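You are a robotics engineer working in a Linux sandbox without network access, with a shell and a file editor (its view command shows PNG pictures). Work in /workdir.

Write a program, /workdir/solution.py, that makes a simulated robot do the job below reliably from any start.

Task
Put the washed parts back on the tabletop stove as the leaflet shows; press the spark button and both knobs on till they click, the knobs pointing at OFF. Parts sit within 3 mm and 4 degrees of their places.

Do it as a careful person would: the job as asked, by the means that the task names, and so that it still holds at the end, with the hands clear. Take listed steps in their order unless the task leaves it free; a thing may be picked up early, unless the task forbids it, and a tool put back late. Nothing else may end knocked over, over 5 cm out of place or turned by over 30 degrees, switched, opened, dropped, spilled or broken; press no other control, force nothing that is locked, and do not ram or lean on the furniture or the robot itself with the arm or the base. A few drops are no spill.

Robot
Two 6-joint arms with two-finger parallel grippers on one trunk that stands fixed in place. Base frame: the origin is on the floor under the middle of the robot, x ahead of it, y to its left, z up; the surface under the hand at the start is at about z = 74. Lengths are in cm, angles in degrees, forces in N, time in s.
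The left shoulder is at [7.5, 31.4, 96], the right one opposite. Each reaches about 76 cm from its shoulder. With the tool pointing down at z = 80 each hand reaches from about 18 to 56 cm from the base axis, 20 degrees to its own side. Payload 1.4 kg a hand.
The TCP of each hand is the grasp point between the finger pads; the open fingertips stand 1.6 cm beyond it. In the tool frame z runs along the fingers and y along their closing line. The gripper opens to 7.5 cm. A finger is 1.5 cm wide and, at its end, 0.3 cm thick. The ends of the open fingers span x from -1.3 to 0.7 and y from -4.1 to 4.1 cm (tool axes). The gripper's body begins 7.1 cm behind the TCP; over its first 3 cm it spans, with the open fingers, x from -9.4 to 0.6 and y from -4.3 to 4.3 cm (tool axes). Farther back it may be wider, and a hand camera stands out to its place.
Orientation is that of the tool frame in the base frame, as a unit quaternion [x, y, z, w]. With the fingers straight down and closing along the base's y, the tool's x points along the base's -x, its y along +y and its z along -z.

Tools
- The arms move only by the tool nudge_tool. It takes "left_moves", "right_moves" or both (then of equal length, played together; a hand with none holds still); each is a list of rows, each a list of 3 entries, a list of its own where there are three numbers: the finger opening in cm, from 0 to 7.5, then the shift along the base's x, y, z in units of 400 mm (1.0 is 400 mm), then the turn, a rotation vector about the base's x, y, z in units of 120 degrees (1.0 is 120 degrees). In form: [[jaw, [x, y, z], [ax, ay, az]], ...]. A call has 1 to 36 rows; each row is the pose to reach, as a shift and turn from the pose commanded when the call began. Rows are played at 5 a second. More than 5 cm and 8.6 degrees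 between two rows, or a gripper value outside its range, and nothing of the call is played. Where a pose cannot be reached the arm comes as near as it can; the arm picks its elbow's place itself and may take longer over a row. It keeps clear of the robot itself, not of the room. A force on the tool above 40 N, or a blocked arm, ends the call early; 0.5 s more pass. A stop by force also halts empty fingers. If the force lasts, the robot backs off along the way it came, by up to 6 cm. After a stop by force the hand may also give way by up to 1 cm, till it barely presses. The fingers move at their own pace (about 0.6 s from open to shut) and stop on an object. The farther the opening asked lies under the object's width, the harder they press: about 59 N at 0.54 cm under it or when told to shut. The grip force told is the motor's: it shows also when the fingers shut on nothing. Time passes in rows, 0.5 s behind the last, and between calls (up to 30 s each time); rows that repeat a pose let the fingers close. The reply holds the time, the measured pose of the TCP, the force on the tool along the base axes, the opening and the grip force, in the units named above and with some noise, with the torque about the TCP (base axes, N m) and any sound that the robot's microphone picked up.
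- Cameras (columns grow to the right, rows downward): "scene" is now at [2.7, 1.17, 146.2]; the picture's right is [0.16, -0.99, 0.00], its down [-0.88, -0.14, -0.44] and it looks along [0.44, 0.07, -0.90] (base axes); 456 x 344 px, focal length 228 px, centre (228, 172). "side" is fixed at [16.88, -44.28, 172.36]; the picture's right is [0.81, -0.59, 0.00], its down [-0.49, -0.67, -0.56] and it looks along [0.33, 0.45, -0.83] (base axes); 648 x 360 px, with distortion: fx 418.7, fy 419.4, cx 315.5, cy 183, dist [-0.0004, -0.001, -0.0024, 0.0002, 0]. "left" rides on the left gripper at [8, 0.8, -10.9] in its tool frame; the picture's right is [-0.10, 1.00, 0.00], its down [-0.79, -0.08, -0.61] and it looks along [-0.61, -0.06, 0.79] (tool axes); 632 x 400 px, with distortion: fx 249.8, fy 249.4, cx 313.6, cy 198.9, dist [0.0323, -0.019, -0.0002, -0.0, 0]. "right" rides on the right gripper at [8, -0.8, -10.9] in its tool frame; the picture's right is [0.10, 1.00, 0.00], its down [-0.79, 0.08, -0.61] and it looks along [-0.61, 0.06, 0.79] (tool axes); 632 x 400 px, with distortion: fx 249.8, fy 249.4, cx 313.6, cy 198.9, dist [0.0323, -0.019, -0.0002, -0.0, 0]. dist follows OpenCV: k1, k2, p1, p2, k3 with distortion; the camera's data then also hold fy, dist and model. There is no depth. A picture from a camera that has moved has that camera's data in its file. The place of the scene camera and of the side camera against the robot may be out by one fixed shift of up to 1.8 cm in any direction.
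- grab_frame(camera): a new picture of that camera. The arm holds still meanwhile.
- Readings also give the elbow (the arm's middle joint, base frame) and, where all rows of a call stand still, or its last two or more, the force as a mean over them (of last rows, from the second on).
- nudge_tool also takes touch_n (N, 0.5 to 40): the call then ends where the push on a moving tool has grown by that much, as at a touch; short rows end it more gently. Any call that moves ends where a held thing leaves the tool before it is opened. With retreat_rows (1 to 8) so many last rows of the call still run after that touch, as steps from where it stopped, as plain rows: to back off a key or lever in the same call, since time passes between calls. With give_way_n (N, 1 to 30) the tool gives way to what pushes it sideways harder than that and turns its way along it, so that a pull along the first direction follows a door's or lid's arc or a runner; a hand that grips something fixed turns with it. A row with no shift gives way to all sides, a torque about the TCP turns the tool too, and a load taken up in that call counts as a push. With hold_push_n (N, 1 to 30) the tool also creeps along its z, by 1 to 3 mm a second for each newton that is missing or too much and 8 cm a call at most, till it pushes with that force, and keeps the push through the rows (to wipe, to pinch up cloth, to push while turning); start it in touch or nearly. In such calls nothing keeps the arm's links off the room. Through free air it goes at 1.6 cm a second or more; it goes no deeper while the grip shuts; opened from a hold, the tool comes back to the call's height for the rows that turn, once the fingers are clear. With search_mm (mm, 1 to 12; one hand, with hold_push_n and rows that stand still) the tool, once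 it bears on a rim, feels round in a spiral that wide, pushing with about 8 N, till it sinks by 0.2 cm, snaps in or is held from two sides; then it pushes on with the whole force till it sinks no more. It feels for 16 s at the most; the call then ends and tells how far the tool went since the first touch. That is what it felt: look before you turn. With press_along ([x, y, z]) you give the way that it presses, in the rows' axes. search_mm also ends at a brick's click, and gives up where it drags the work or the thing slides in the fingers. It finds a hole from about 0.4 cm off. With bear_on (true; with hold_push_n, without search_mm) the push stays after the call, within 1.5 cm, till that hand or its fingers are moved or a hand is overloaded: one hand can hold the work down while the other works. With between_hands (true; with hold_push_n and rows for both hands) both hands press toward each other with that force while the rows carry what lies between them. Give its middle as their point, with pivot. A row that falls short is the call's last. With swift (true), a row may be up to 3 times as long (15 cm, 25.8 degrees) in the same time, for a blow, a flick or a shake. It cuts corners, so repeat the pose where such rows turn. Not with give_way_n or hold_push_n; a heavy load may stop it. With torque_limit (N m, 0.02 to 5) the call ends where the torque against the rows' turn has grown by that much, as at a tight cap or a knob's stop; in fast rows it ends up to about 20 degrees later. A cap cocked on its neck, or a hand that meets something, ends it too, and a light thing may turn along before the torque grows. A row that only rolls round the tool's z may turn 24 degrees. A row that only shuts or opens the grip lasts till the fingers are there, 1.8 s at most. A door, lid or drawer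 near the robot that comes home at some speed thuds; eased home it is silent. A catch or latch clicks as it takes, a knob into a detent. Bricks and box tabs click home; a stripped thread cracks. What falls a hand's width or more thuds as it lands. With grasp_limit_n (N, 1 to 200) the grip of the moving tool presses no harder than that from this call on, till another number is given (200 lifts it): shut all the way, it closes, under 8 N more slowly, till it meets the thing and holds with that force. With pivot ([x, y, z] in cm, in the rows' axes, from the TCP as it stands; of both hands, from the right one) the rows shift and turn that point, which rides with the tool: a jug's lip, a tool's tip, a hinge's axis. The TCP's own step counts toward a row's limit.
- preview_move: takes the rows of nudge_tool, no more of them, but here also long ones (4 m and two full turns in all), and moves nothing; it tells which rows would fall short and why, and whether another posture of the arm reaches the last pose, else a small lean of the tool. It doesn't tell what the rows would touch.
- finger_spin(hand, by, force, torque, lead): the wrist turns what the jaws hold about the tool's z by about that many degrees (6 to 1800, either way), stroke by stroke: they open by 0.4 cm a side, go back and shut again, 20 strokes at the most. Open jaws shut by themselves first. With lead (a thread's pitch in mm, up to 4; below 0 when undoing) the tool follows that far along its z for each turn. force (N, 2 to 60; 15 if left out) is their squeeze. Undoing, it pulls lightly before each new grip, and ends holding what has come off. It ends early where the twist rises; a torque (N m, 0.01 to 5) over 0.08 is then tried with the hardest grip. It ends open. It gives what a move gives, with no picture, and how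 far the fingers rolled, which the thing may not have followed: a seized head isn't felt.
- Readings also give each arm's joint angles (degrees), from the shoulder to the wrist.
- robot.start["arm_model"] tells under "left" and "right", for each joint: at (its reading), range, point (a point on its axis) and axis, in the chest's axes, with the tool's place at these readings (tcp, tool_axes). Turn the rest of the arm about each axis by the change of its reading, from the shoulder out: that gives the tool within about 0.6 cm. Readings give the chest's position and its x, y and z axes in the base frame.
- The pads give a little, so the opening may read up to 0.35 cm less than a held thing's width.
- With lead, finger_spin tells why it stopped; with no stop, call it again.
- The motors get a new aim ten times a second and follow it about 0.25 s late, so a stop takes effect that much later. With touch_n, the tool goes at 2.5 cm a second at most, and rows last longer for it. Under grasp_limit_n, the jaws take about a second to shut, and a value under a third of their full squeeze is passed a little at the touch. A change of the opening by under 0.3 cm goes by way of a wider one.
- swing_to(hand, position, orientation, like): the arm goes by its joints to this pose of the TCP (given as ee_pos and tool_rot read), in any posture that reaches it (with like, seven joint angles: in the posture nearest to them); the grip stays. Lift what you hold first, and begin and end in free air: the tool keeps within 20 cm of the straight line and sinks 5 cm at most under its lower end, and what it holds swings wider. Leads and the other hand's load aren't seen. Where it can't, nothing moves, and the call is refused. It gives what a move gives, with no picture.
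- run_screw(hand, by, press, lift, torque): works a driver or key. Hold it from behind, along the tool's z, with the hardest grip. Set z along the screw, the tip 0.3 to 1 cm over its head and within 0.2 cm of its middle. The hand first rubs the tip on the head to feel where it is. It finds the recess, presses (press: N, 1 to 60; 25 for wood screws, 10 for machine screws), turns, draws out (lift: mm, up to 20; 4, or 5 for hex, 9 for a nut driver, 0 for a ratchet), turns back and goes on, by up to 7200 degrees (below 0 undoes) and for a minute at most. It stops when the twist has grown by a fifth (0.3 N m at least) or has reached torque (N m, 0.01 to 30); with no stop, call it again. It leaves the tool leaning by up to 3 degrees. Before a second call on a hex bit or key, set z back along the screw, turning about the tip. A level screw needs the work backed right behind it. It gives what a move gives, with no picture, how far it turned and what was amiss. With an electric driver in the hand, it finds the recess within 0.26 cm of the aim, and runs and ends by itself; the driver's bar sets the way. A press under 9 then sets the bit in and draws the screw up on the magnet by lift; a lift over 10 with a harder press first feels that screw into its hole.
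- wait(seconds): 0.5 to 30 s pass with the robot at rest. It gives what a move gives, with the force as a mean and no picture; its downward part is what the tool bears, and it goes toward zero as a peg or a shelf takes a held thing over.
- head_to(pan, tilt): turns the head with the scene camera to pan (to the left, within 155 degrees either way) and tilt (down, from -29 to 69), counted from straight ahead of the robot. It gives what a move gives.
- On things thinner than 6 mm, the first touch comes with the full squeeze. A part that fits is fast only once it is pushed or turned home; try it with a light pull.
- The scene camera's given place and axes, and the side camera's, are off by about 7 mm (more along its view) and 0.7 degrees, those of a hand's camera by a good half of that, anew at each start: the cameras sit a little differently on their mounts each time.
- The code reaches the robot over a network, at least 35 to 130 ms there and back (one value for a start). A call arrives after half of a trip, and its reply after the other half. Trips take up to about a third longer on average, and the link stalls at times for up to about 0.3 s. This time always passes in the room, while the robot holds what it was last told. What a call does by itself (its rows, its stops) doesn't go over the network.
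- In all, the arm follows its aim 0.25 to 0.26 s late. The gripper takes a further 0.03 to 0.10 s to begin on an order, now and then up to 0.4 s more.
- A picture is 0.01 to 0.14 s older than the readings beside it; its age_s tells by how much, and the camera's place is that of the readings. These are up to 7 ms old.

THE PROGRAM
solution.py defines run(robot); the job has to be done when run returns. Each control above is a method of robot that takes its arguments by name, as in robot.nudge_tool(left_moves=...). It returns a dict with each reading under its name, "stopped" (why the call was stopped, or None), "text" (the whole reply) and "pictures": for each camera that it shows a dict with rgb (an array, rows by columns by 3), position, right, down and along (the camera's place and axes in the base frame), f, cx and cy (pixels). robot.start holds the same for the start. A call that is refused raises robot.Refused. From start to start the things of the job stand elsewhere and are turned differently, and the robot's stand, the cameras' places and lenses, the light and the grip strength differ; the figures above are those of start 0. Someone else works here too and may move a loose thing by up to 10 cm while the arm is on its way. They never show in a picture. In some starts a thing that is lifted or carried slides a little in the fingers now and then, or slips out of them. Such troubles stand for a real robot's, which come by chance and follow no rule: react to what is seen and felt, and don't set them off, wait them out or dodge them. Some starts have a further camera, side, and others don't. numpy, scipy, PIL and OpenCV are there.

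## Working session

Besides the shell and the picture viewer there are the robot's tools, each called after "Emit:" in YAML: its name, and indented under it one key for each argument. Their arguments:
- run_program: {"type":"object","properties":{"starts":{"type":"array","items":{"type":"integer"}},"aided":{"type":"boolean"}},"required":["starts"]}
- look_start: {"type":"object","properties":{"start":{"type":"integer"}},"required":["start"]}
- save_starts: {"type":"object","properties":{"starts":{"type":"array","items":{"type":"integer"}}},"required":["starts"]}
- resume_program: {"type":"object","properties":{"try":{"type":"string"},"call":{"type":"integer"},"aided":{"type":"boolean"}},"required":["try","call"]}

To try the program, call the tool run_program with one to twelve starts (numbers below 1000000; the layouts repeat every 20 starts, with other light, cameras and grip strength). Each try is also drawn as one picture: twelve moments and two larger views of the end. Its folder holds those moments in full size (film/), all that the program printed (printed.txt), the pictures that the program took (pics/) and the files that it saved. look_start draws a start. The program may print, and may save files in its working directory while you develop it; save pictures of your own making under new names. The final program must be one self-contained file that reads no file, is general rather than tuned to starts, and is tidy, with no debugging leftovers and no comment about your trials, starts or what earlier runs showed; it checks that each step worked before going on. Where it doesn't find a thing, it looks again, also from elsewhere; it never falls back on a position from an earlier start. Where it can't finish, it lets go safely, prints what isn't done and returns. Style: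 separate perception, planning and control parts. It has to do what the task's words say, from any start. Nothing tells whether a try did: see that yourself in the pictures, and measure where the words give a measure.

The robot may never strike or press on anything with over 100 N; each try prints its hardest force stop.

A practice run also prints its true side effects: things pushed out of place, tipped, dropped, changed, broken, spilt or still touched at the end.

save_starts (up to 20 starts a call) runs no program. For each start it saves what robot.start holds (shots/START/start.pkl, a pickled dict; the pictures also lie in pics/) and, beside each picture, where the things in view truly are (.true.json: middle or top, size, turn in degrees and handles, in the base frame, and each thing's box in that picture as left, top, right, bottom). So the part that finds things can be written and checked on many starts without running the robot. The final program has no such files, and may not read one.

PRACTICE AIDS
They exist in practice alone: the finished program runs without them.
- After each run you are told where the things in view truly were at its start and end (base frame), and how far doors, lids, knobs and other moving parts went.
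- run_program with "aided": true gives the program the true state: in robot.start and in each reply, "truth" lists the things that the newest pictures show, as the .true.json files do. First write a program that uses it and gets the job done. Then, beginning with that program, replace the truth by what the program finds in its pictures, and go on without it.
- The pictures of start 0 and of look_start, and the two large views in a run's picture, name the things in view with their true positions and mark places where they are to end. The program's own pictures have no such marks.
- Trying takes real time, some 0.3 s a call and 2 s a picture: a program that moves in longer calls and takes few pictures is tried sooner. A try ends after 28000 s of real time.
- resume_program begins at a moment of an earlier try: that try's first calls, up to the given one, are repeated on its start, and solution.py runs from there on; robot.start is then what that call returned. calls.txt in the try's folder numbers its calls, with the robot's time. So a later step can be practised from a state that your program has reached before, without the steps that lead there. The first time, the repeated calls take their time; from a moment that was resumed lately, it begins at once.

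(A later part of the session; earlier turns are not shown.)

```bash
cd /workdir && cp solution.py dev/old/solution_039.py && cp -r src dev/old/src_039 && wc -l src/*.py && cat src/d_arm.py
```

```text
   122 src/a_geometry.py
   203 src/b_shapes.py
   312 src/c_models.py
   128 src/d_arm.py
   274 src/e_vision.py
   257 src/f1_scene.py
   212 src/f2_search.py
   376 src/g_planning.py
   111 src/h_control.py
   440 src/i_job.py
  2435 total
# ======================================================================================
# Model of an arm: its kinematics, and how far the hand truly is from its readings
# ======================================================================================

HANDS = ('left', 'right')
SHOULDER = {'left': np.array([6.0, 30.0, 96.0]), 'right': np.array([6.0, -30.0, 96.0])}
UPPER_ARM, FOREARM, FOREARM_BEND = 26.4, np.hypot(6.0, 24.5), np.arctan2(6.0, 24.5)
WRIST = np.array([-4.4, 0.0, -16.63])    # in the tool's frame
JOINT_RANGE = np.array([[-148, 148], [-88, 118], [2, 163], [-88, 88], [2, 178], [-118, 118]])
BASE_FRONT, BASE_TOP, CHEST_FRONT = 16.0, 86.5, 11.3    # the arm keeps its hand out of these
HAND_CORNERS = np.array(box((-8.4, 0.7), (-6.4, 6.4), (-7.2,)) + box((0.7,), (-6.4, 6.4), (-5.3,))
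                        + box((0.6,), (-4.0, 4.0), (1.6,)) + box((8.9,), (-2.4, 2.4), (-10.2,))
                        + box((10.2,), (-2.4, 2.4), (-12.0,)))


class Posture:
    """The joints that put the tool at a pose, or at each pose of an array."""

    def __init__(self, hand, T):
        x, z = T[..., :3, 0], T[..., :3, 2]
        wrist = T[..., :3, :3] @ WRIST + T[..., :3, 3]
        away = wrist - SHOULDER[hand]
        out = unit(away * [1, 1, 0])
        across = np.cross(UP, out)
        link = unit(z - dot(z, across)[..., None] * across)
        bend_axis = np.cross(across, link) * -1
        shoulder, knuckle = SHOULDER[hand] + 2.0 * out, wrist - 7.4 * link
        far, high = dot(knuckle - shoulder, out), (knuckle - shoulder)[..., 2]
        span = np.hypot(far, high)
        fold = np.arccos(np.clip((span ** 2 - UPPER_ARM ** 2 - FOREARM ** 2) / (2 * UPPER_ARM * FOREARM), -1, 1))
        lift = np.arctan2(far, high) - np.arctan2(FOREARM * np.sin(fold), UPPER_ARM + FOREARM * np.cos(fold))
        pitch = np.arctan2(dot(link, out), link[..., 2]) % (2 * np.pi)
        elbow = shoulder + UPPER_ARM * (np.sin(lift)[..., None] * out + np.cos(lift)[..., None] * UP)
        self.T, self.out = T, out
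        self.joints = np.degrees(np.stack([
            np.arctan2(out[..., 1], out[..., 0]), lift, fold + FOREARM_BEND,
            pitch - lift - fold - FOREARM_BEND, np.arccos(-dot(z, across)),
            np.arctan2(dot(x, np.cross(bend_axis, z)), -dot(x, bend_axis))], -1))
        self.slack = UPPER_ARM + FOREARM - span
        self.hinges = [(SHOULDER[hand], UP), (shoulder, across), (elbow, across), (knuckle, across),
                       (wrist, bend_axis), (wrist, z)]

    @cached_property
    def leeway(self):
        """Degrees to the nearest end of a joint's range; 1 cm to the robot's body counts as 3."""
        x, _, z = np.moveaxis(self.T[..., :3, :3] @ HAND_CORNERS.T + self.T[..., :3, 3:], -2, 0)
        to_body = np.minimum(np.maximum(x - BASE_FRONT, z - BASE_TOP), x - CHEST_FRONT).min(-1)
        to_ends = np.minimum(self.joints - JOINT_RANGE[:, 0], JOINT_RANGE[:, 1] - self.joints).min(-1)
        return np.minimum(to_ends, 3 * to_body)

    def possible(self, leeway, slack):
        return (self.leeway > leeway) & (self.slack > slack)


class ArmError:
    """A Kalman filter on what parts the true pose of a hand from its reading.

    Its state holds, six numbers each: the joints' zero errors, the place of the arm, the place
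    of the tool on the wrist, the joints' play, their sag, and a rest that fades as the hand moves.
    """

    REST = spread(0.12, 0.06)

    def __init__(self, hand):
        self.hand = hand
        self.state = np.r_[np.zeros(6), 0, -0.01, 0, 0, 0, 0, 0, 0.003, 0, 0.04, 0, -0.2,
                           -0.085, -0.025, 0, 0, -0.05, -0.01, 0, 0, 0, 0.06, 0.05, 0.07, np.zeros(6)]
        self.covariance = np.diag(np.r_[
            1.0, 1.0, 1.0, 3.0, 3.0, 3.0, spread((0.3, 0.2, 1.2), (1.4, 1.4, 0.4)), spread(0.15, 0.07),
            [0.03] * 6, 0, 0.005, 0.005, 0.04, 0.04, 0.04, self.REST] ** 2)
        self.play = np.zeros(6)
        self.reading = None

    def follow(self, reading):
        """Take note of the hand's newest reading."""
        if self.reading is not None:
            before, now = (Posture(self.hand, T).joints for T in (self.reading, reading))
            self.play = np.clip(self.play + (now - before) / 0.15, -1, 1)
            step = displacement(reading, self.reading)
            self.unsettle(np.linalg.norm(step[3:]) / 25 + np.linalg.norm(step[:3]))
        self.reading = reading

    def unsettle(self, amount):
        keep = np.r_[np.ones(30), np.full(6, np.exp(-amount))]
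        self.state = self.state * keep
        self.covariance = self.covariance * np.outer(keep, keep)
        self.covariance[30:, 30:] += np.diag((1 - keep[30:] ** 2) * self.REST ** 2)

    def allow_for_flex(self):
        """The arm bears on something and may be bent by it."""
        self.covariance[30:, 30:] += np.diag(spread(0.8, 0.35) ** 2)

    def design(self, T):
        """How each number of the state displaces a hand that reads T."""
        tcp, hinges = T[..., :3, 3], Posture(self.hand, T).hinges
        weight_at = 0.6 * hinges[-1][0] + 0.4 * tcp
        joints, moments = np.zeros(T.shape[:-2] + (6, 6)), np.zeros(T.shape[:-2] + (1, 6))
        for i, (point, axis) in enumerate(hinges):
            joints[..., :3, i], joints[..., 3:, i] = np.radians(axis), np.radians(np.cross(axis, tcp - point))
            moments[..., 0, i] = dot(np.cross(UP, weight_at - point), axis)
        rest, tool = np.eye(6) + 0 * joints, 0 * joints
        base = rest.copy()
        base[..., 3:, :3] = np.cross((tcp - [40, 5, 80])[..., None, :], np.eye(3))
        tool[..., :3, :3] = tool[..., 3:, 3:] = T[..., :3, :3]
        return np.concatenate([joints, base, tool, joints * self.play, joints * moments, rest], -1)

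    def true_pose(self):
        return displaced(self.reading, self.design(self.reading) @ self.state)

    def uncertainty(self):
        design = self.design(self.reading)
        return design @ self.covariance @ design.T

    def reading_for(self, T):
        reading = T
        for _ in range(3):
            reading = displaced(T, -self.design(reading) @ self.state)
        return reading

    def learn(self, found, information):
        """Take in a fit of the true pose that had true_pose() and uncertainty() as its prior."""
        design, before = self.design(self.reading), self.uncertainty()
        gain = self.covariance @ design.T @ np.linalg.inv(before)
        after = np.linalg.inv(np.linalg.inv(before) + information)
        self.state = self.state + gain @ (displacement(found, self.reading) - design @ self.state)
        self.covariance = self.covariance - gain @ (before - after) @ gain.T
```

```bash
cd /workdir && cat src/g_planning.py
```

```text
# ======================================================================================
# Planning: grips, viewpoints and routes
# ======================================================================================

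HOVER = 5.5         # a hand comes straight down from this height over its work
RELAY_COST = 2.2    # of setting a part down on the way to take it anew


class Relief:
    """The height of whatever stands around, on a grid."""

    CELL, CORNER, CELLS = 0.2, np.array([-10.0, -95.0]), np.array([600, 950])

    def __init__(self, bodies):
        self.height = np.full(self.CELLS, TABLE, np.float32)
        for points in (carry(T, shape.cloud) for shape, T in bodies):
            np.maximum.at(self.height, self.cells(points), points[:, 2].astype(np.float32))
        self.widened = {}

    def cells(self, points):
        return tuple(np.clip(((points[..., i] - self.CORNER[i]) / self.CELL).astype(np.int32), 0, self.CELLS[i] - 1)
                     for i in (0, 1))

    def under(self, points, margin):
        """The greatest height within the margin around each point."""
        if margin not in self.widened:
            size = 2 * round(margin / self.CELL) + 1
            disc = cv2.getStructuringElement(cv2.MORPH_ELLIPSE, (size, size))
            self.widened[margin] = cv2.dilate(self.height, disc)
        return self.widened[margin][self.cells(points)]

    def shortfall(self, tools, cloud, margin):
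        """How far each tool pose must rise to keep the points of the cloud clear."""
        points, room = cloud
        tools, points = tools.astype(np.float32), points.astype(np.float32)
        placed = points @ tools[..., :3, :3].swapaxes(-1, -2) + tools[..., None, :3, 3]
        return (self.under(placed, margin) + room - placed[..., 2]).max(-1)


def strain(hand, tools):
    """How awkward each pose is for the arm; infinite where it is out of reach."""
    posture = Posture(hand.name, hand.error.reading_for(tools))
    cost = (0.4 * (posture.joints[..., 5] / 90) ** 2 + (np.maximum(12 - posture.leeway, 0) / 10) ** 2
            + (np.maximum(2.5 - posture.slack, 0) / 1.5) ** 2)
    for T in hand.balked:
        cost += 1.3 * np.exp(-(np.linalg.norm((tools - T) * [8, 8, 8, 1], axis=(-2, -1)) / 7) ** 2)
    return np.where(posture.possible(2.5, 0.65), cost, np.inf)


def stance_cost(hand, relief, tools, opening, easy_lean):
    """The cost of working at each pose with the fingers open, coming straight down to it."""
    cost = strain(hand, tools) + (np.degrees(np.arccos(np.clip(-tools[..., 2, 2], -1, 1))) / easy_lean) ** 2
    left = np.isfinite(cost)
    if left.any():
        cloud, line_of_sight = gripper_cloud(hand.name, opening), np.linspace((2, 0, -1.3), hand.mount[:3, 3], 14)
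        cost[left] += (0.7 * strain(hand, raised(tools[left], HOVER))
                       + np.where(relief.shortfall(tools[left], cloud, 0.4) > 0, np.inf, 0)
                       + 0.5 * np.clip(relief.shortfall(tools[left], cloud, 1.2), 0, 1)
                       + 4 * np.clip(relief.shortfall(tools[left], (line_of_sight, 0.3), 0.2), 0, 1))
    return cost


def stances(hand, relief, kind, T, easy_lean, twists=(0,), near=None):
    """For each grip on a part at T: its least cost, and the part's frame turned to suit it."""
    grips, weakness = kind.grips
    frames = T @ kind.turns(twists)
    tools = frames @ grips[:, None]
    cost = (stance_cost(hand, relief, tools, kind.opening, easy_lean) + weakness[:, None]
            + np.resize(twists, len(frames)) ** 2 / 150)
    if near is not None:
        cost += np.linalg.norm(tools[..., :3, :3] - near[:3, :3], axis=(-2, -1))
    return cost.min(1), frames[cost.argmin(1)]


@dataclass
class Move:
    """One carry of a part: `turn @ grip` is the tool in the part's frame, `goal @ grip` in the room."""
    cost: float
    hand: Hand
    part: Part
    turn: np.ndarray
    grip: np.ndarray
    goal: np.ndarray
    place: Place = None          # that the part is fitted to at the goal
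    catch: Part = None           # or another part that it rakes in from the goal,
    stroke: np.ndarray = None    # by this shift; with neither, it is only set down there

    @property
    def pick(self):
        return self.part.pose @ self.turn @ self.grip


def best_move(hands, part, picks, drops):
    """The cheapest carry, from each hand's stances at both of its ends."""
    moves = []
    for hand, (pick_cost, frames), (drop_cost, goals) in zip(hands, picks, drops):
        i = (pick_cost + drop_cost).argmin()
        moves.append(Move(pick_cost[i] + drop_cost[i], hand, part, inverse(part.pose) @ frames[i],
                          part.kind.grips[0][i], goals[i]))
    return min(moves, key=lambda move: move.cost)


def free_spots(scene, part):
    """Level places on the stove's front and on the boards where the part can be set down."""
    radius = part.kind.radius
    spots = list(carry(scene.stove, grid([-7.5], [-14.5, -4.75, 4.75, 14.5], [0]))) if radius < 3 else []
    for board in scene.boards:
        points = carry(board, grid(*(steps(-half, half, 4.0) for half in BOARD_HALF - radius - 0.5), [0]))
        spots += list(points[(np.abs(carry(inverse(scene.stove), points)[:, :2]) > STOVE_HALF + radius + 2).any(1)])
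    return [spot for spot in spots if all(np.hypot(*(spot - p.pose[:3, 3])[:2]) > radius + p.kind.radius + 1.2
                                          for p in scene.parts if p is not part)]


def toppling_stances(scene, hand, relief, part):
    """As stances(), for standing an overturned part on its edge so that it falls back onto its foot.

    The hand may lie nearly level for this, and there is room for that only at the edge of the stove.
    """
    kind, frames = part.kind, []
    spots = [spot for spot in free_spots(scene, part) if spot[2] > BOARD_TOP + 1]
    for spot, yaw, angle in product(spots, range(0, 360, 10), kind.rightings):
        frame = pose(turn(2, yaw) @ turn(1, -angle))
        cloud = carry(frame, kind.shape.cloud)
        frames.append(shifted(frame, spot + turn(2, yaw)[:, 0] * kind.radius - cloud[cloud[:, 2].argmin()]))
    grips, weakness = kind.grips
    cost = (stance_cost(hand, relief, np.reshape(frames, (-1, 4, 4)) @ grips[:, None], kind.opening, 50)
            + weakness[:, None] + np.resize(max(kind.rightings) - np.array(kind.rightings), len(frames)) / 5)
    return cost.min(1), np.array(frames)[cost.argmin(1)]


def plan_move(scene, hands, part, place):
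    """The next carry on the part's way to its place: straight there, or to where it is taken anew."""
    kind, goal = part.kind, scene.goal(place)
    relief = Relief(scene.obstacles(part))
    picks = [stances(hand, relief, kind, part.pose, 35, kind.twists) for hand in hands]
    drops = [toppling_stances(scene, hand, relief, part) if kind.rightings else stances(hand, relief, kind, goal, 22)
             for hand in hands]
    best = replace(best_move(hands, part, picks, drops), place=None if kind.rightings else place)
    least = RELAY_COST + sum(min(cost.min() for cost, _ in end) for end in (picks, drops))
    if best.cost <= least or not np.isfinite(least):
        return best
    spots = sorted(free_spots(scene, part), key=lambda spot: np.linalg.norm(spot - part.pose[:3, 3])
                   + 1.5 * np.linalg.norm(spot - goal[:3, 3]))
    for tried, spot in enumerate(spots):
        if best.cost < least + 0.15 * tried:
            break
        for yaw in np.arange(0, kind.period or 1, 30):
            relays = [stances(hand, relief, kind, upright(*spot, yaw), 50) for hand in hands]
            move = best_move(hands, part, picks, relays)
            move.cost += RELAY_COST + best_move(hands, part, relays, drops).cost
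            best = min(best, move, key=lambda m: m.cost)
    return best


def easier_spots(scene, hand, part):
    """Shifts along the ground that bring a part to where the hand can take it, each with its cost."""
    kind, relief = part.kind, Relief(scene.obstacles(part))
    outline, inward = carry(part.pose, circle(kind.radius - 0.5, 0)), unit(SHOULDER[hand.name] - part.pose[:3, 3])
    for way in circle(1, 0, 72):
        cost_before = np.inf
        for length in range(2, 21) if way @ inward > -0.3 else ():
            if (relief.under(outline + length * way, 0.0) > part.pose[2, 3] + 0.4).any():
                break
            cost = stances(hand, relief, kind, shifted(part.pose, length * way), 35)[0].min()
            if np.isfinite(cost):
                yield cost + min(cost_before, 8) + 0.1 * length, length * way    # the part may stop short
            cost_before = cost


def rake_strokes(part, shift, before, after):
    """Ways to shift a part with a tilted pan support: its first poses, their strokes and their costs.

    The lowest stretch of the hoop starts just behind the part, or inside the rim of a pan. The part
    goes midway between the stroke and the direction that the hoop faces.
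    """
    skew, tilt, spin, aside = grid(range(-50, 51, 10), range(10, 91, 5), range(0, 90, 15), steps(-3, 3, 0.5)).T
    heading = np.degrees(np.arctan2(shift[1], shift[0]))
    facing, tilted, spun = (from_rotvec(np.outer(np.radians(angles), axis))
                            for angles, axis in ((heading + skew / 2, UP), (-tilt, (0, 1, 0)), (spin, UP)))
    ahead = part.kind.radius - 2.8 if part.kind is PAN else -part.kind.radius - 1.3
    lowest = np.c_[np.full(len(aside), ahead), aside, np.full(len(aside), 0.9)]
    offsets = dot(facing, (lowest - tilted @ (-HOOP_RADIUS, 0, 0.27))[:, None])
    frames = pose(facing @ tilted @ spun, part.pose[:3, 3] + offsets)
    strokes = from_rotvec(np.outer(np.radians(-skew / 2), UP)) @ (shift + 2.5 * unit(shift))
    drift = np.linalg.norm(shift) * np.sin(np.radians(skew / 2))
    cost = (skew / 30) ** 2 + (aside / 2.5) ** 2 + ((aside - drift) / 2.5) ** 2
    for (margin, penalty), share in product(((0.4, np.inf), (0.8, 0.3), (1.2, 0.1)), steps(0, 1, 0.125)):
        left = np.flatnonzero(np.isfinite(cost))
        shortfall = (after if share else before).shortfall(shifted(frames[left], share * strokes[left]),
                                                           (SUPPORT.shape.cloud[::4], 0.1), margin)
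        cost[left[shortfall > 0]] += penalty
    return [(frames[i], strokes[i], cost[i]) for i in np.argsort(cost)[:150] if np.isfinite(cost[i])]


def plan_rake(scene, hands, part):
    """How to rake a part that cannot be taken where it lies to a better spot, with a loose pan support."""
    hand = min(hands, key=lambda hand: np.linalg.norm(SHOULDER[hand.name] - part.pose[:3, 3]))
    spots = sorted(easier_spots(scene, hand, part), key=lambda spot: spot[0])
    moves = []
    for rake in [support for support in scene.loose(SUPPORT) if support is not part]:
        before, after = Relief(scene.obstacles(rake)), Relief(scene.obstacles(rake, part))
        picks = stances(hand, before, SUPPORT, rake.pose, 60)
        for tried, (spot_cost, shift) in enumerate(spots[:120] if np.isfinite(picks[0].min()) else ()):
            if moves and tried >= 8:
                break
            for frame, stroke, cost in rake_strokes(part, shift, before, after):
                move = best_move([hand], rake, [picks], [stances(hand, before, SUPPORT, frame, 60)])
                tools = shifted(move.goal, np.outer(steps(0.25, 1, 0.25), stroke)) @ move.grip
                move.cost += spot_cost + cost + stance_cost(hand, after, tools, SUPPORT.opening, 60).max()
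                if np.isfinite(move.cost):
                    moves.append(replace(move, catch=part, stroke=stroke))
    if not moves:
        raise Doubt(part, f'the {part.kind.name} is out of reach')
    return min(moves, key=lambda move: move.cost)


def adjust_move(scene, move):
    """The same carry, planned anew for where the part and the hand are now."""
    hand, part = move.hand, move.part
    relief = Relief(scene.obstacles(part))
    picks = stances(hand, relief, part.kind, part.pose, 35, part.kind.twists, hand.tool)
    adjusted = best_move([hand], part, [picks], [stances(hand, relief, part.kind, move.goal, 22 if move.place else 50)])
    return replace(move, cost=adjusted.cost, turn=adjusted.turn, grip=adjusted.grip, goal=adjusted.goal)


def drop_frame(scene, hand, goal):
    """The goal's frame, turned to suit the way in which the hand holds its part."""
    kind = hand.part.kind
    relief = Relief(scene.obstacles(hand.part))
    for lift in (0.0, 0.15, 0.3, 0.5):
        frames = raised(goal, lift) @ kind.turns()
        cost = stance_cost(hand, relief, frames @ inverse(hand.hold), kind.opening, 50)
        if np.isfinite(cost.min()):
            return frames[cost.argmin()]
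    return None


def spare_goal(scene, hand, near):
    """The free place nearest to a point where the hand can set its part down."""
    for spot in sorted(free_spots(scene, hand.part), key=lambda spot: np.linalg.norm(spot - near))[:20]:
        for yaw in np.arange(0, hand.part.kind.period or 1, 30):
            goal = upright(*spot, yaw_of(hand.tool @ hand.hold) + yaw)
            if drop_frame(scene, hand, goal) is not None:
                return goal
    raise Mishap(f'there is no room to set the {hand.part.kind.name} down')


def landing(scene, hand):
    """The nearest tool pose that lets the held part, however it hangs, touch down on a free place."""
    kind, relief = hand.part.kind, Relief(scene.obstacles(hand.part))
    for spot in sorted(free_spots(scene, hand.part), key=lambda spot: np.linalg.norm(spot - hand.tool[:3, 3])):
        for yaw in (0, 45, -45, 90, -90):
            tool = pose(turn(2, yaw) @ hand.tool[:3, :3])
            load = carry(tool @ hand.hold, kind.shape.cloud)
            tool = shifted(tool, spot - [*load[:, :2].mean(0), load[:, 2].min()])
            tool = raised(tool, max(relief.shortfall(tool, gripper_cloud(hand.name, kind.opening), 0.4), 0))
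            if tool[2, 3] < spot[2] + 2 * kind.radius + 2 and np.isfinite(strain(hand, raised(tool, [0, 3]))).all():
                return tool
    raise Mishap(f'there is no room to let the {kind.name} go')


def viewpoint(scene, hand, target, distance, avoid=()):
    """The cost and the pose of a clear look at a point, from other sides than the cameras in `avoid`."""
    relief, cloud = Relief(scene.obstacles()), gripper_cloud(hand.name, FULL_OPENING)
    rotations = np.array([pointing(yaw, tilt) for yaw in range(0, 360, 15) for tilt in range(-15, 46, 5)])
    sight = rotations @ turn(1, -18)[:, 2]
    ranges = distance * np.array([1.0, 1.2, 1.5])[:, None]
    cameras = target - ranges[..., None] * sight
    tools = pose(rotations, cameras - rotations @ hand.mount[:3, 3])
    ray = target - sight[:, None] * np.arange(4.0, 16.0)[:, None]
    cost = (strain(hand, tools) + np.interp(-sight[:, 2], (0.4, 0.6, 1), (6, 1.2, 0)) + 3 * (ranges / distance - 1)
            + 3 * (relief.under(ray, 0.4) > ray[..., 2]).any(1)
            + 0.15 * np.linalg.norm(rotations - hand.tool[:3, :3], axis=(1, 2))
            + np.where(relief.shortfall(tools, cloud, 1.6) > -1.5, np.inf, 0))
    for camera in avoid:
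        cost += 3 * np.exp(-np.linalg.norm(cameras - camera[:3, 3], axis=-1) / (0.4 * distance))
    best = np.unravel_index(cost.argmin(), cost.shape)
    return cost[best], tools[best]


def sight_quality(hand, relief, cameras, points):
    """From 0 to 1: how well the hand's camera at each pose shows each point of a level surface."""
    ray = points - cameras[:, None, :3, 3]
    distance = np.linalg.norm(ray, axis=-1)
    quality = np.minimum(34 / distance, 1) ** 2 * np.clip((-ray[..., 2] / distance - 0.45) / 0.3, 0, 1)
    back = (points + 0.8 * UP)[:, None] - (ray / distance[..., None])[:, :, None] * np.c_[[2.0, 4.5, 7.0, 12.0]]
    return quality * hand.window(ray @ cameras[:, :3, :3]) * (relief.under(back, 0.4) < back[..., 2]).all(-1)


def survey_pose(scene, hand, coverage):
    """The pose from which the hand sees most of what needs a look, and the worth of that look."""
    relief, side = Relief(scene.fixtures()), 1 if hand.name == 'left' else -1
    spots = grid(steps(22, 62, 8), scene.stove[1, 3] + side * steps(0, 48, 8), [88.0, 95.0])
    rotations = np.array([pointing(yaw, tilt) for yaw in range(-90, 91, 30) for tilt in (-15, 0, 15, 30)])
    tools = pose(rotations[:, None], spots).reshape(-1, 4, 4)
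    tools = tools[strain(hand, tools) < 1]
    cameras = tools @ hand.mount
    worth = sight_quality(hand, relief, cameras, coverage.tiles) @ coverage.need
    for camera in coverage.cameras:
        worth *= 1 - 0.8 * np.exp(-np.linalg.norm(cameras[:, :3, 3] - camera[:3, 3], axis=1) / 8)
    worth /= 1 + 0.1 * np.linalg.norm(tools[:, :3, :3] - hand.tool[:3, :3], axis=(1, 2))
    relief, cloud = Relief(scene.obstacles()), gripper_cloud(hand.name, FULL_OPENING)
    for i in np.argsort(-worth):
        if relief.shortfall(tools[i], cloud, 1.6) < -2:
            return worth[i], tools[i]
    return 0.0, None


def between(start, end, shares):
    """Poses on the straight way from one pose to another."""
    return displaced(start, np.outer(shares, displacement(end, start)))


def stride(start, end):
    """The length of a step between poses, a turn of 3 degrees counting as 1 cm."""
    step = displacement(end, start)
    return max(np.linalg.norm(step[3:]), np.degrees(np.linalg.norm(step[:3])) / 3)


def paced(hand, readings):
    """Rows through these poses, with more of them where a step is long or the elbow is nearly straight.

    A nearly straight arm strays from its readings when the elbow turns fast.
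    """
    poses = [hand.aim, *readings]
    elbow = np.minimum(Posture(hand.name, np.array(poses)).joints[:, 2], 35)
    counts = [int(max(stride(a, b) / 2.5, abs(change))) + 1 for a, b, change in zip(poses, readings, np.diff(elbow))]
    return np.concatenate([between(a, b, np.arange(1, n + 1) / n) for a, b, n in zip(poses, readings, counts)])


def sweep(hand, start, end, pull, lean):
    """Poses from start to end, drawn towards the shoulder and leaning outward on the way."""
    def heading(T):
        out = Posture(hand.name, T).out
        bearing = np.degrees(np.arctan2(out[1], out[0]))
        return bearing + wrap(np.degrees(np.arctan2(-T[0, 1], T[1, 1])) - bearing)

    first, last = heading(start), heading(end)
    shares = steps(0, 1, 1 / (stride(start, end) + abs(last - first) / 3 + 2 * abs(pull) + lean / 2 + 1))
    unturned = [pose(turn(2, -yaw) @ T[:3, :3], T[:3, 3]) for yaw, T in ((first, start), (last, end))]
    tools = displaced(between(*unturned, shares), np.outer(np.radians(first + shares * (last - first)), np.eye(6)[2]))
    out, bulge = Posture(hand.name, tools).out, np.minimum(4 * np.minimum(shares, 1 - shares), 1)[:, None]
    return displaced(tools, bulge * np.c_[np.radians(lean) * np.cross(out, UP), -pull * out])


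def outline_in_transit(hand, caution):
    """Points on the gripper and its load, and the room to keep under each; a load may slide and droop."""
    points, room = gripper_cloud(hand.name, round(hand.width * 2 + 0.5) / 2)
    if hand.part:
        load = carry(hand.hold, hand.part.kind.shape.cloud[::3])
        droop = 0.3 * caution * np.linalg.norm(load, axis=1)
        points, room = np.vstack([points, load]), np.r_[room, 0.1 + droop]
    return points, room + 1.2 + 0.8 * caution


def route(scene, hand, end):
    """Stretches of poses that take the hand and its load to `end`: up, across and down."""
    start, relief = hand.tool, Relief(scene.obstacles(hand.part))
    detours = grid([0, 3, 6, 10, 15, -5, -10], [0, 10, 20], [1.0, 0.5, 0.0]).tolist()
    for pull, lean, caution in sorted(detours, key=lambda d: abs(d[0]) + d[1] / 2 - 25 * d[2]):
        tools = sweep(hand, start, end, pull, lean)
        cloud = outline_in_transit(hand, caution * min(gap_between(start, end) / 6, 1))
        z = tools[:, 2, 3] + np.maximum(relief.shortfall(tools, cloud, 1.6), 0)
        z = np.minimum(np.maximum.accumulate(z), np.maximum.accumulate(z[::-1])[::-1])
        tools[:, 2, 3] = (z - 1.2 * np.abs(np.subtract.outer(*[np.arange(len(z))] * 2))).max(1)
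        slack = Posture(hand.name, hand.error.reading_for(tools)).slack
        if slack.min() < caution * min(slack[0], slack[-1], 1.2) - 0.15:
            continue
        legs = [between(start, tools[0], steps(0, 1, 0.2)), tools, between(tools[-1], end, steps(0, 1, 0.2))]
        way = np.concatenate(legs)
        way = way[np.linalg.norm(way - start, axis=(1, 2)) > 2]
        if not len(way) or Posture(hand.name, hand.error.reading_for(way)).possible(0.5, 0.3 * caution + 0.05).all():
            return legs
    raise Mishap(f'the {hand.name} arm has no free way')
```

```bash
cd /workdir && cat src/h_control.py
```

```text
# ======================================================================================
# Control: moving the arms
# ======================================================================================

PARKED = {'left': pose(pointing(0), (25, 48, 99)), 'right': pose(pointing(0), (25, -48, 99))}


class Driver:
    """Moves the hands to true poses and keeps what is known of them up to date."""

    ROWS = 20    # in one call

    def __init__(self, robot, scene):
        self.robot, self.scene = robot, scene
        self.hands = [Hand(name, robot.start, self.picture(name)) for name in HANDS]
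        self.active = self.hands[0]
        self.trail = []     # where the tool has been since it last showed its load
        self.sounds = []

    def picture(self, camera):
        return self.robot.grab_frame(camera=camera)['pictures'][camera]

    def play(self, hand, readings, **guards):
        """Run through poses as the arm reads them; tells whether it came to their end."""
        readings = paced(hand, readings)
        for first in range(0, len(readings), self.ROWS):
            batch = readings[first:first + self.ROWS]
            moves = [displacement(T, hand.aim) for T in batch]
            rows = [[hand.jaw, (move[3:] / 40).tolist(), (np.degrees(move[:3]) / 120).tolist()] for move in moves]
            try:
                reply = self.robot.nudge_tool(**{f'{hand.name}_moves': rows}, **guards)
            except self.robot.Refused as refusal:
                raise Mishap(f'a move was refused: {refusal}') from None
            for each in self.hands:
                each.note(reply)
            self.sounds.append(str(reply.get('heard')))
            led, lag = reply['stopped'] or 'hold_push_n' in guards, stride(batch[-1], hand.error.reading)
            hand.aim = between(batch[-1], hand.error.reading, [1.0 if led else 0.35 / max(lag, 1)])[0]
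            reached = np.argmin([stride(T, hand.error.reading) for T in batch])
            self.trail = self.trail[-4:] + [T[:3, 3] for T in batch[:reached + 1]]
            if hand.part and (hand.width < 0.25 * hand.part.kind.width or 'left the tool' in str(reply['stopped'])):
                raise Slip(f'the {hand.part.kind.name} has slipped from the fingers')
            if reply['stopped'] or lag > 3:
                return False
        return True

    def glide(self, hand, end, pace=2.0, **guards):
        """Go straight to a pose, `pace` cm a row."""
        start, end = hand.aim, hand.error.reading_for(end)
        return self.play(hand, between(start, end, steps(0, 1, pace / (stride(start, end) + 1e-3))[1:]), **guards)

    def settle(self, hand, end, tolerance=0.12, **guards):
        """Go to a nearby pose, and go on correcting till the arm has truly come there."""
        for _ in range(4):
            if stride(hand.tool, end) < tolerance or not self.glide(hand, end, **guards):
                break

    def travel(self, hand, end):
        """Go to a pose by a free way, with the other hand out of it."""
        if hand is not self.active:
            self.park(self.active)
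            self.active = hand
        rows = []
        for leg in route(self.scene, hand, end):
            way = np.r_[0, np.cumsum([stride(a, b) for a, b in zip(leg, leg[1:])])]
            if way[-1] > 0.2:
                at = np.interp(steps(0, way[-1], 2.4)[1:], way, np.arange(len(leg)) * (1 - 1e-9))
                rows += rows[-1:] + [between(leg[int(i)], leg[int(i) + 1], [i % 1])[0] for i in at]
        if not self.play(hand, hand.error.reading_for(np.array(rows or [end]))) or stride(hand.tool, end) > 1.5:
            hand.balked.append(end)
            raise Mishap(f'the {hand.name} hand did not get through')

    def park(self, hand):
        if stride(hand.tool, PARKED[hand.name]) > 5:
            self.travel(hand, PARKED[hand.name])

    def set_jaws(self, hand, opening):
        hand.jaw = opening
        self.play(hand, [hand.aim] * 3)

    def press(self, hand, force, slide=(0, 0, 0), **search):
        """Push straight down, and meanwhile slide sideways by so much."""
        readings = shifted(hand.aim, np.outer([0, 0, 0.33, 0.67, 1, 1, 1], slide))
        self.play(hand, readings, hold_push_n=force, press_along=[0, 0, -1], **search)

    def rise(self, hand, height):
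        """Go up as far as the arm can, and a little inward if it is too straight for that."""
        lift, pull = grid(steps(height, 0, 0.5), steps(0, 2, 0.1)).T
        ends = shifted(hand.tool, np.outer(lift, UP) - np.outer(pull, Posture(hand.name, hand.tool).out))
        possible = Posture(hand.name, hand.error.reading_for(ends)).possible(0.5, 0.4)
        if possible.any():
            self.glide(hand, ends[possible][(lift - 3 * pull)[possible].argmax()], 1.3)

    def clicked(self):
        return any(word in sound for sound in self.sounds for word in ('snap', 'click'))

    def look(self, hand, calibrate=False):
        """A picture from the hand, which also corrects what is known of its pose."""
        picture = self.picture(hand.name)
        if calibrate:
            hand.calibrate(picture)
        view = hand.view(picture)
        hand.sees_stove = hand.locate(view, self.scene)
        return view

    def overlook(self, pan, tilt):
        """A picture from the head."""
        self.robot.head_to(pan=pan, tilt=tilt)
        return View(self.picture('scene'))
```

View /workdir/runs/039_start1044/film.png

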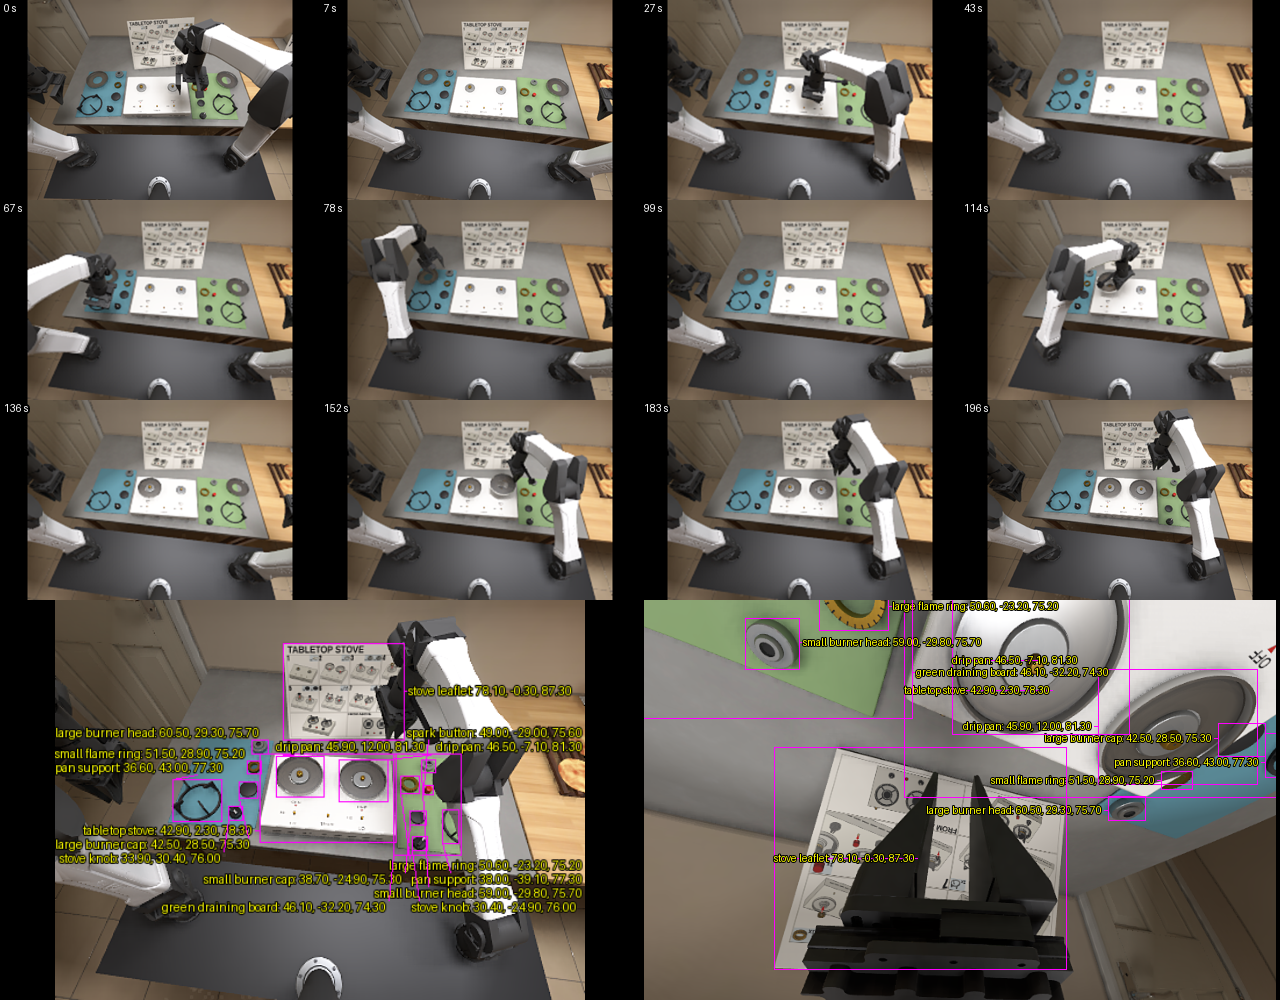

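```bash
cd /workdir && ls runs/039_start1044 && tail -22 runs/039_start1044/calls.txt | cut -c1-420; ls runs/039_start1044/pics | tail -8
```

```text
calls.txt
film
film.png
pics
printed.txt
solution.py
91 159.9 s nudge_tool
92 160.0 s grab_frame
93 161.8 s nudge_tool
94 163.5 s nudge_tool
95 163.6 s grab_frame
96 166.6 s nudge_tool
97 168.4 s nudge_tool
98 170.1 s nudge_tool
99 172.0 s nudge_tool
100 173.8 s nudge_tool
101 175.4 s nudge_tool
102 177.2 s nudge_tool
103 178.9 s nudge_tool
104 180.7 s nudge_tool
105 182.5 s nudge_tool
106 184.3 s nudge_tool
107 186.9 s nudge_tool
108 189.3 s nudge_tool
109 191.2 s nudge_tool
110 192.5 s nudge_tool
111 194.0 s nudge_tool
112 195.5 s nudge_tool
105_right.json
105_right.png
107_right.json
107_right.png
113_right.json
113_right.png
117_right.json
117_right.png
```

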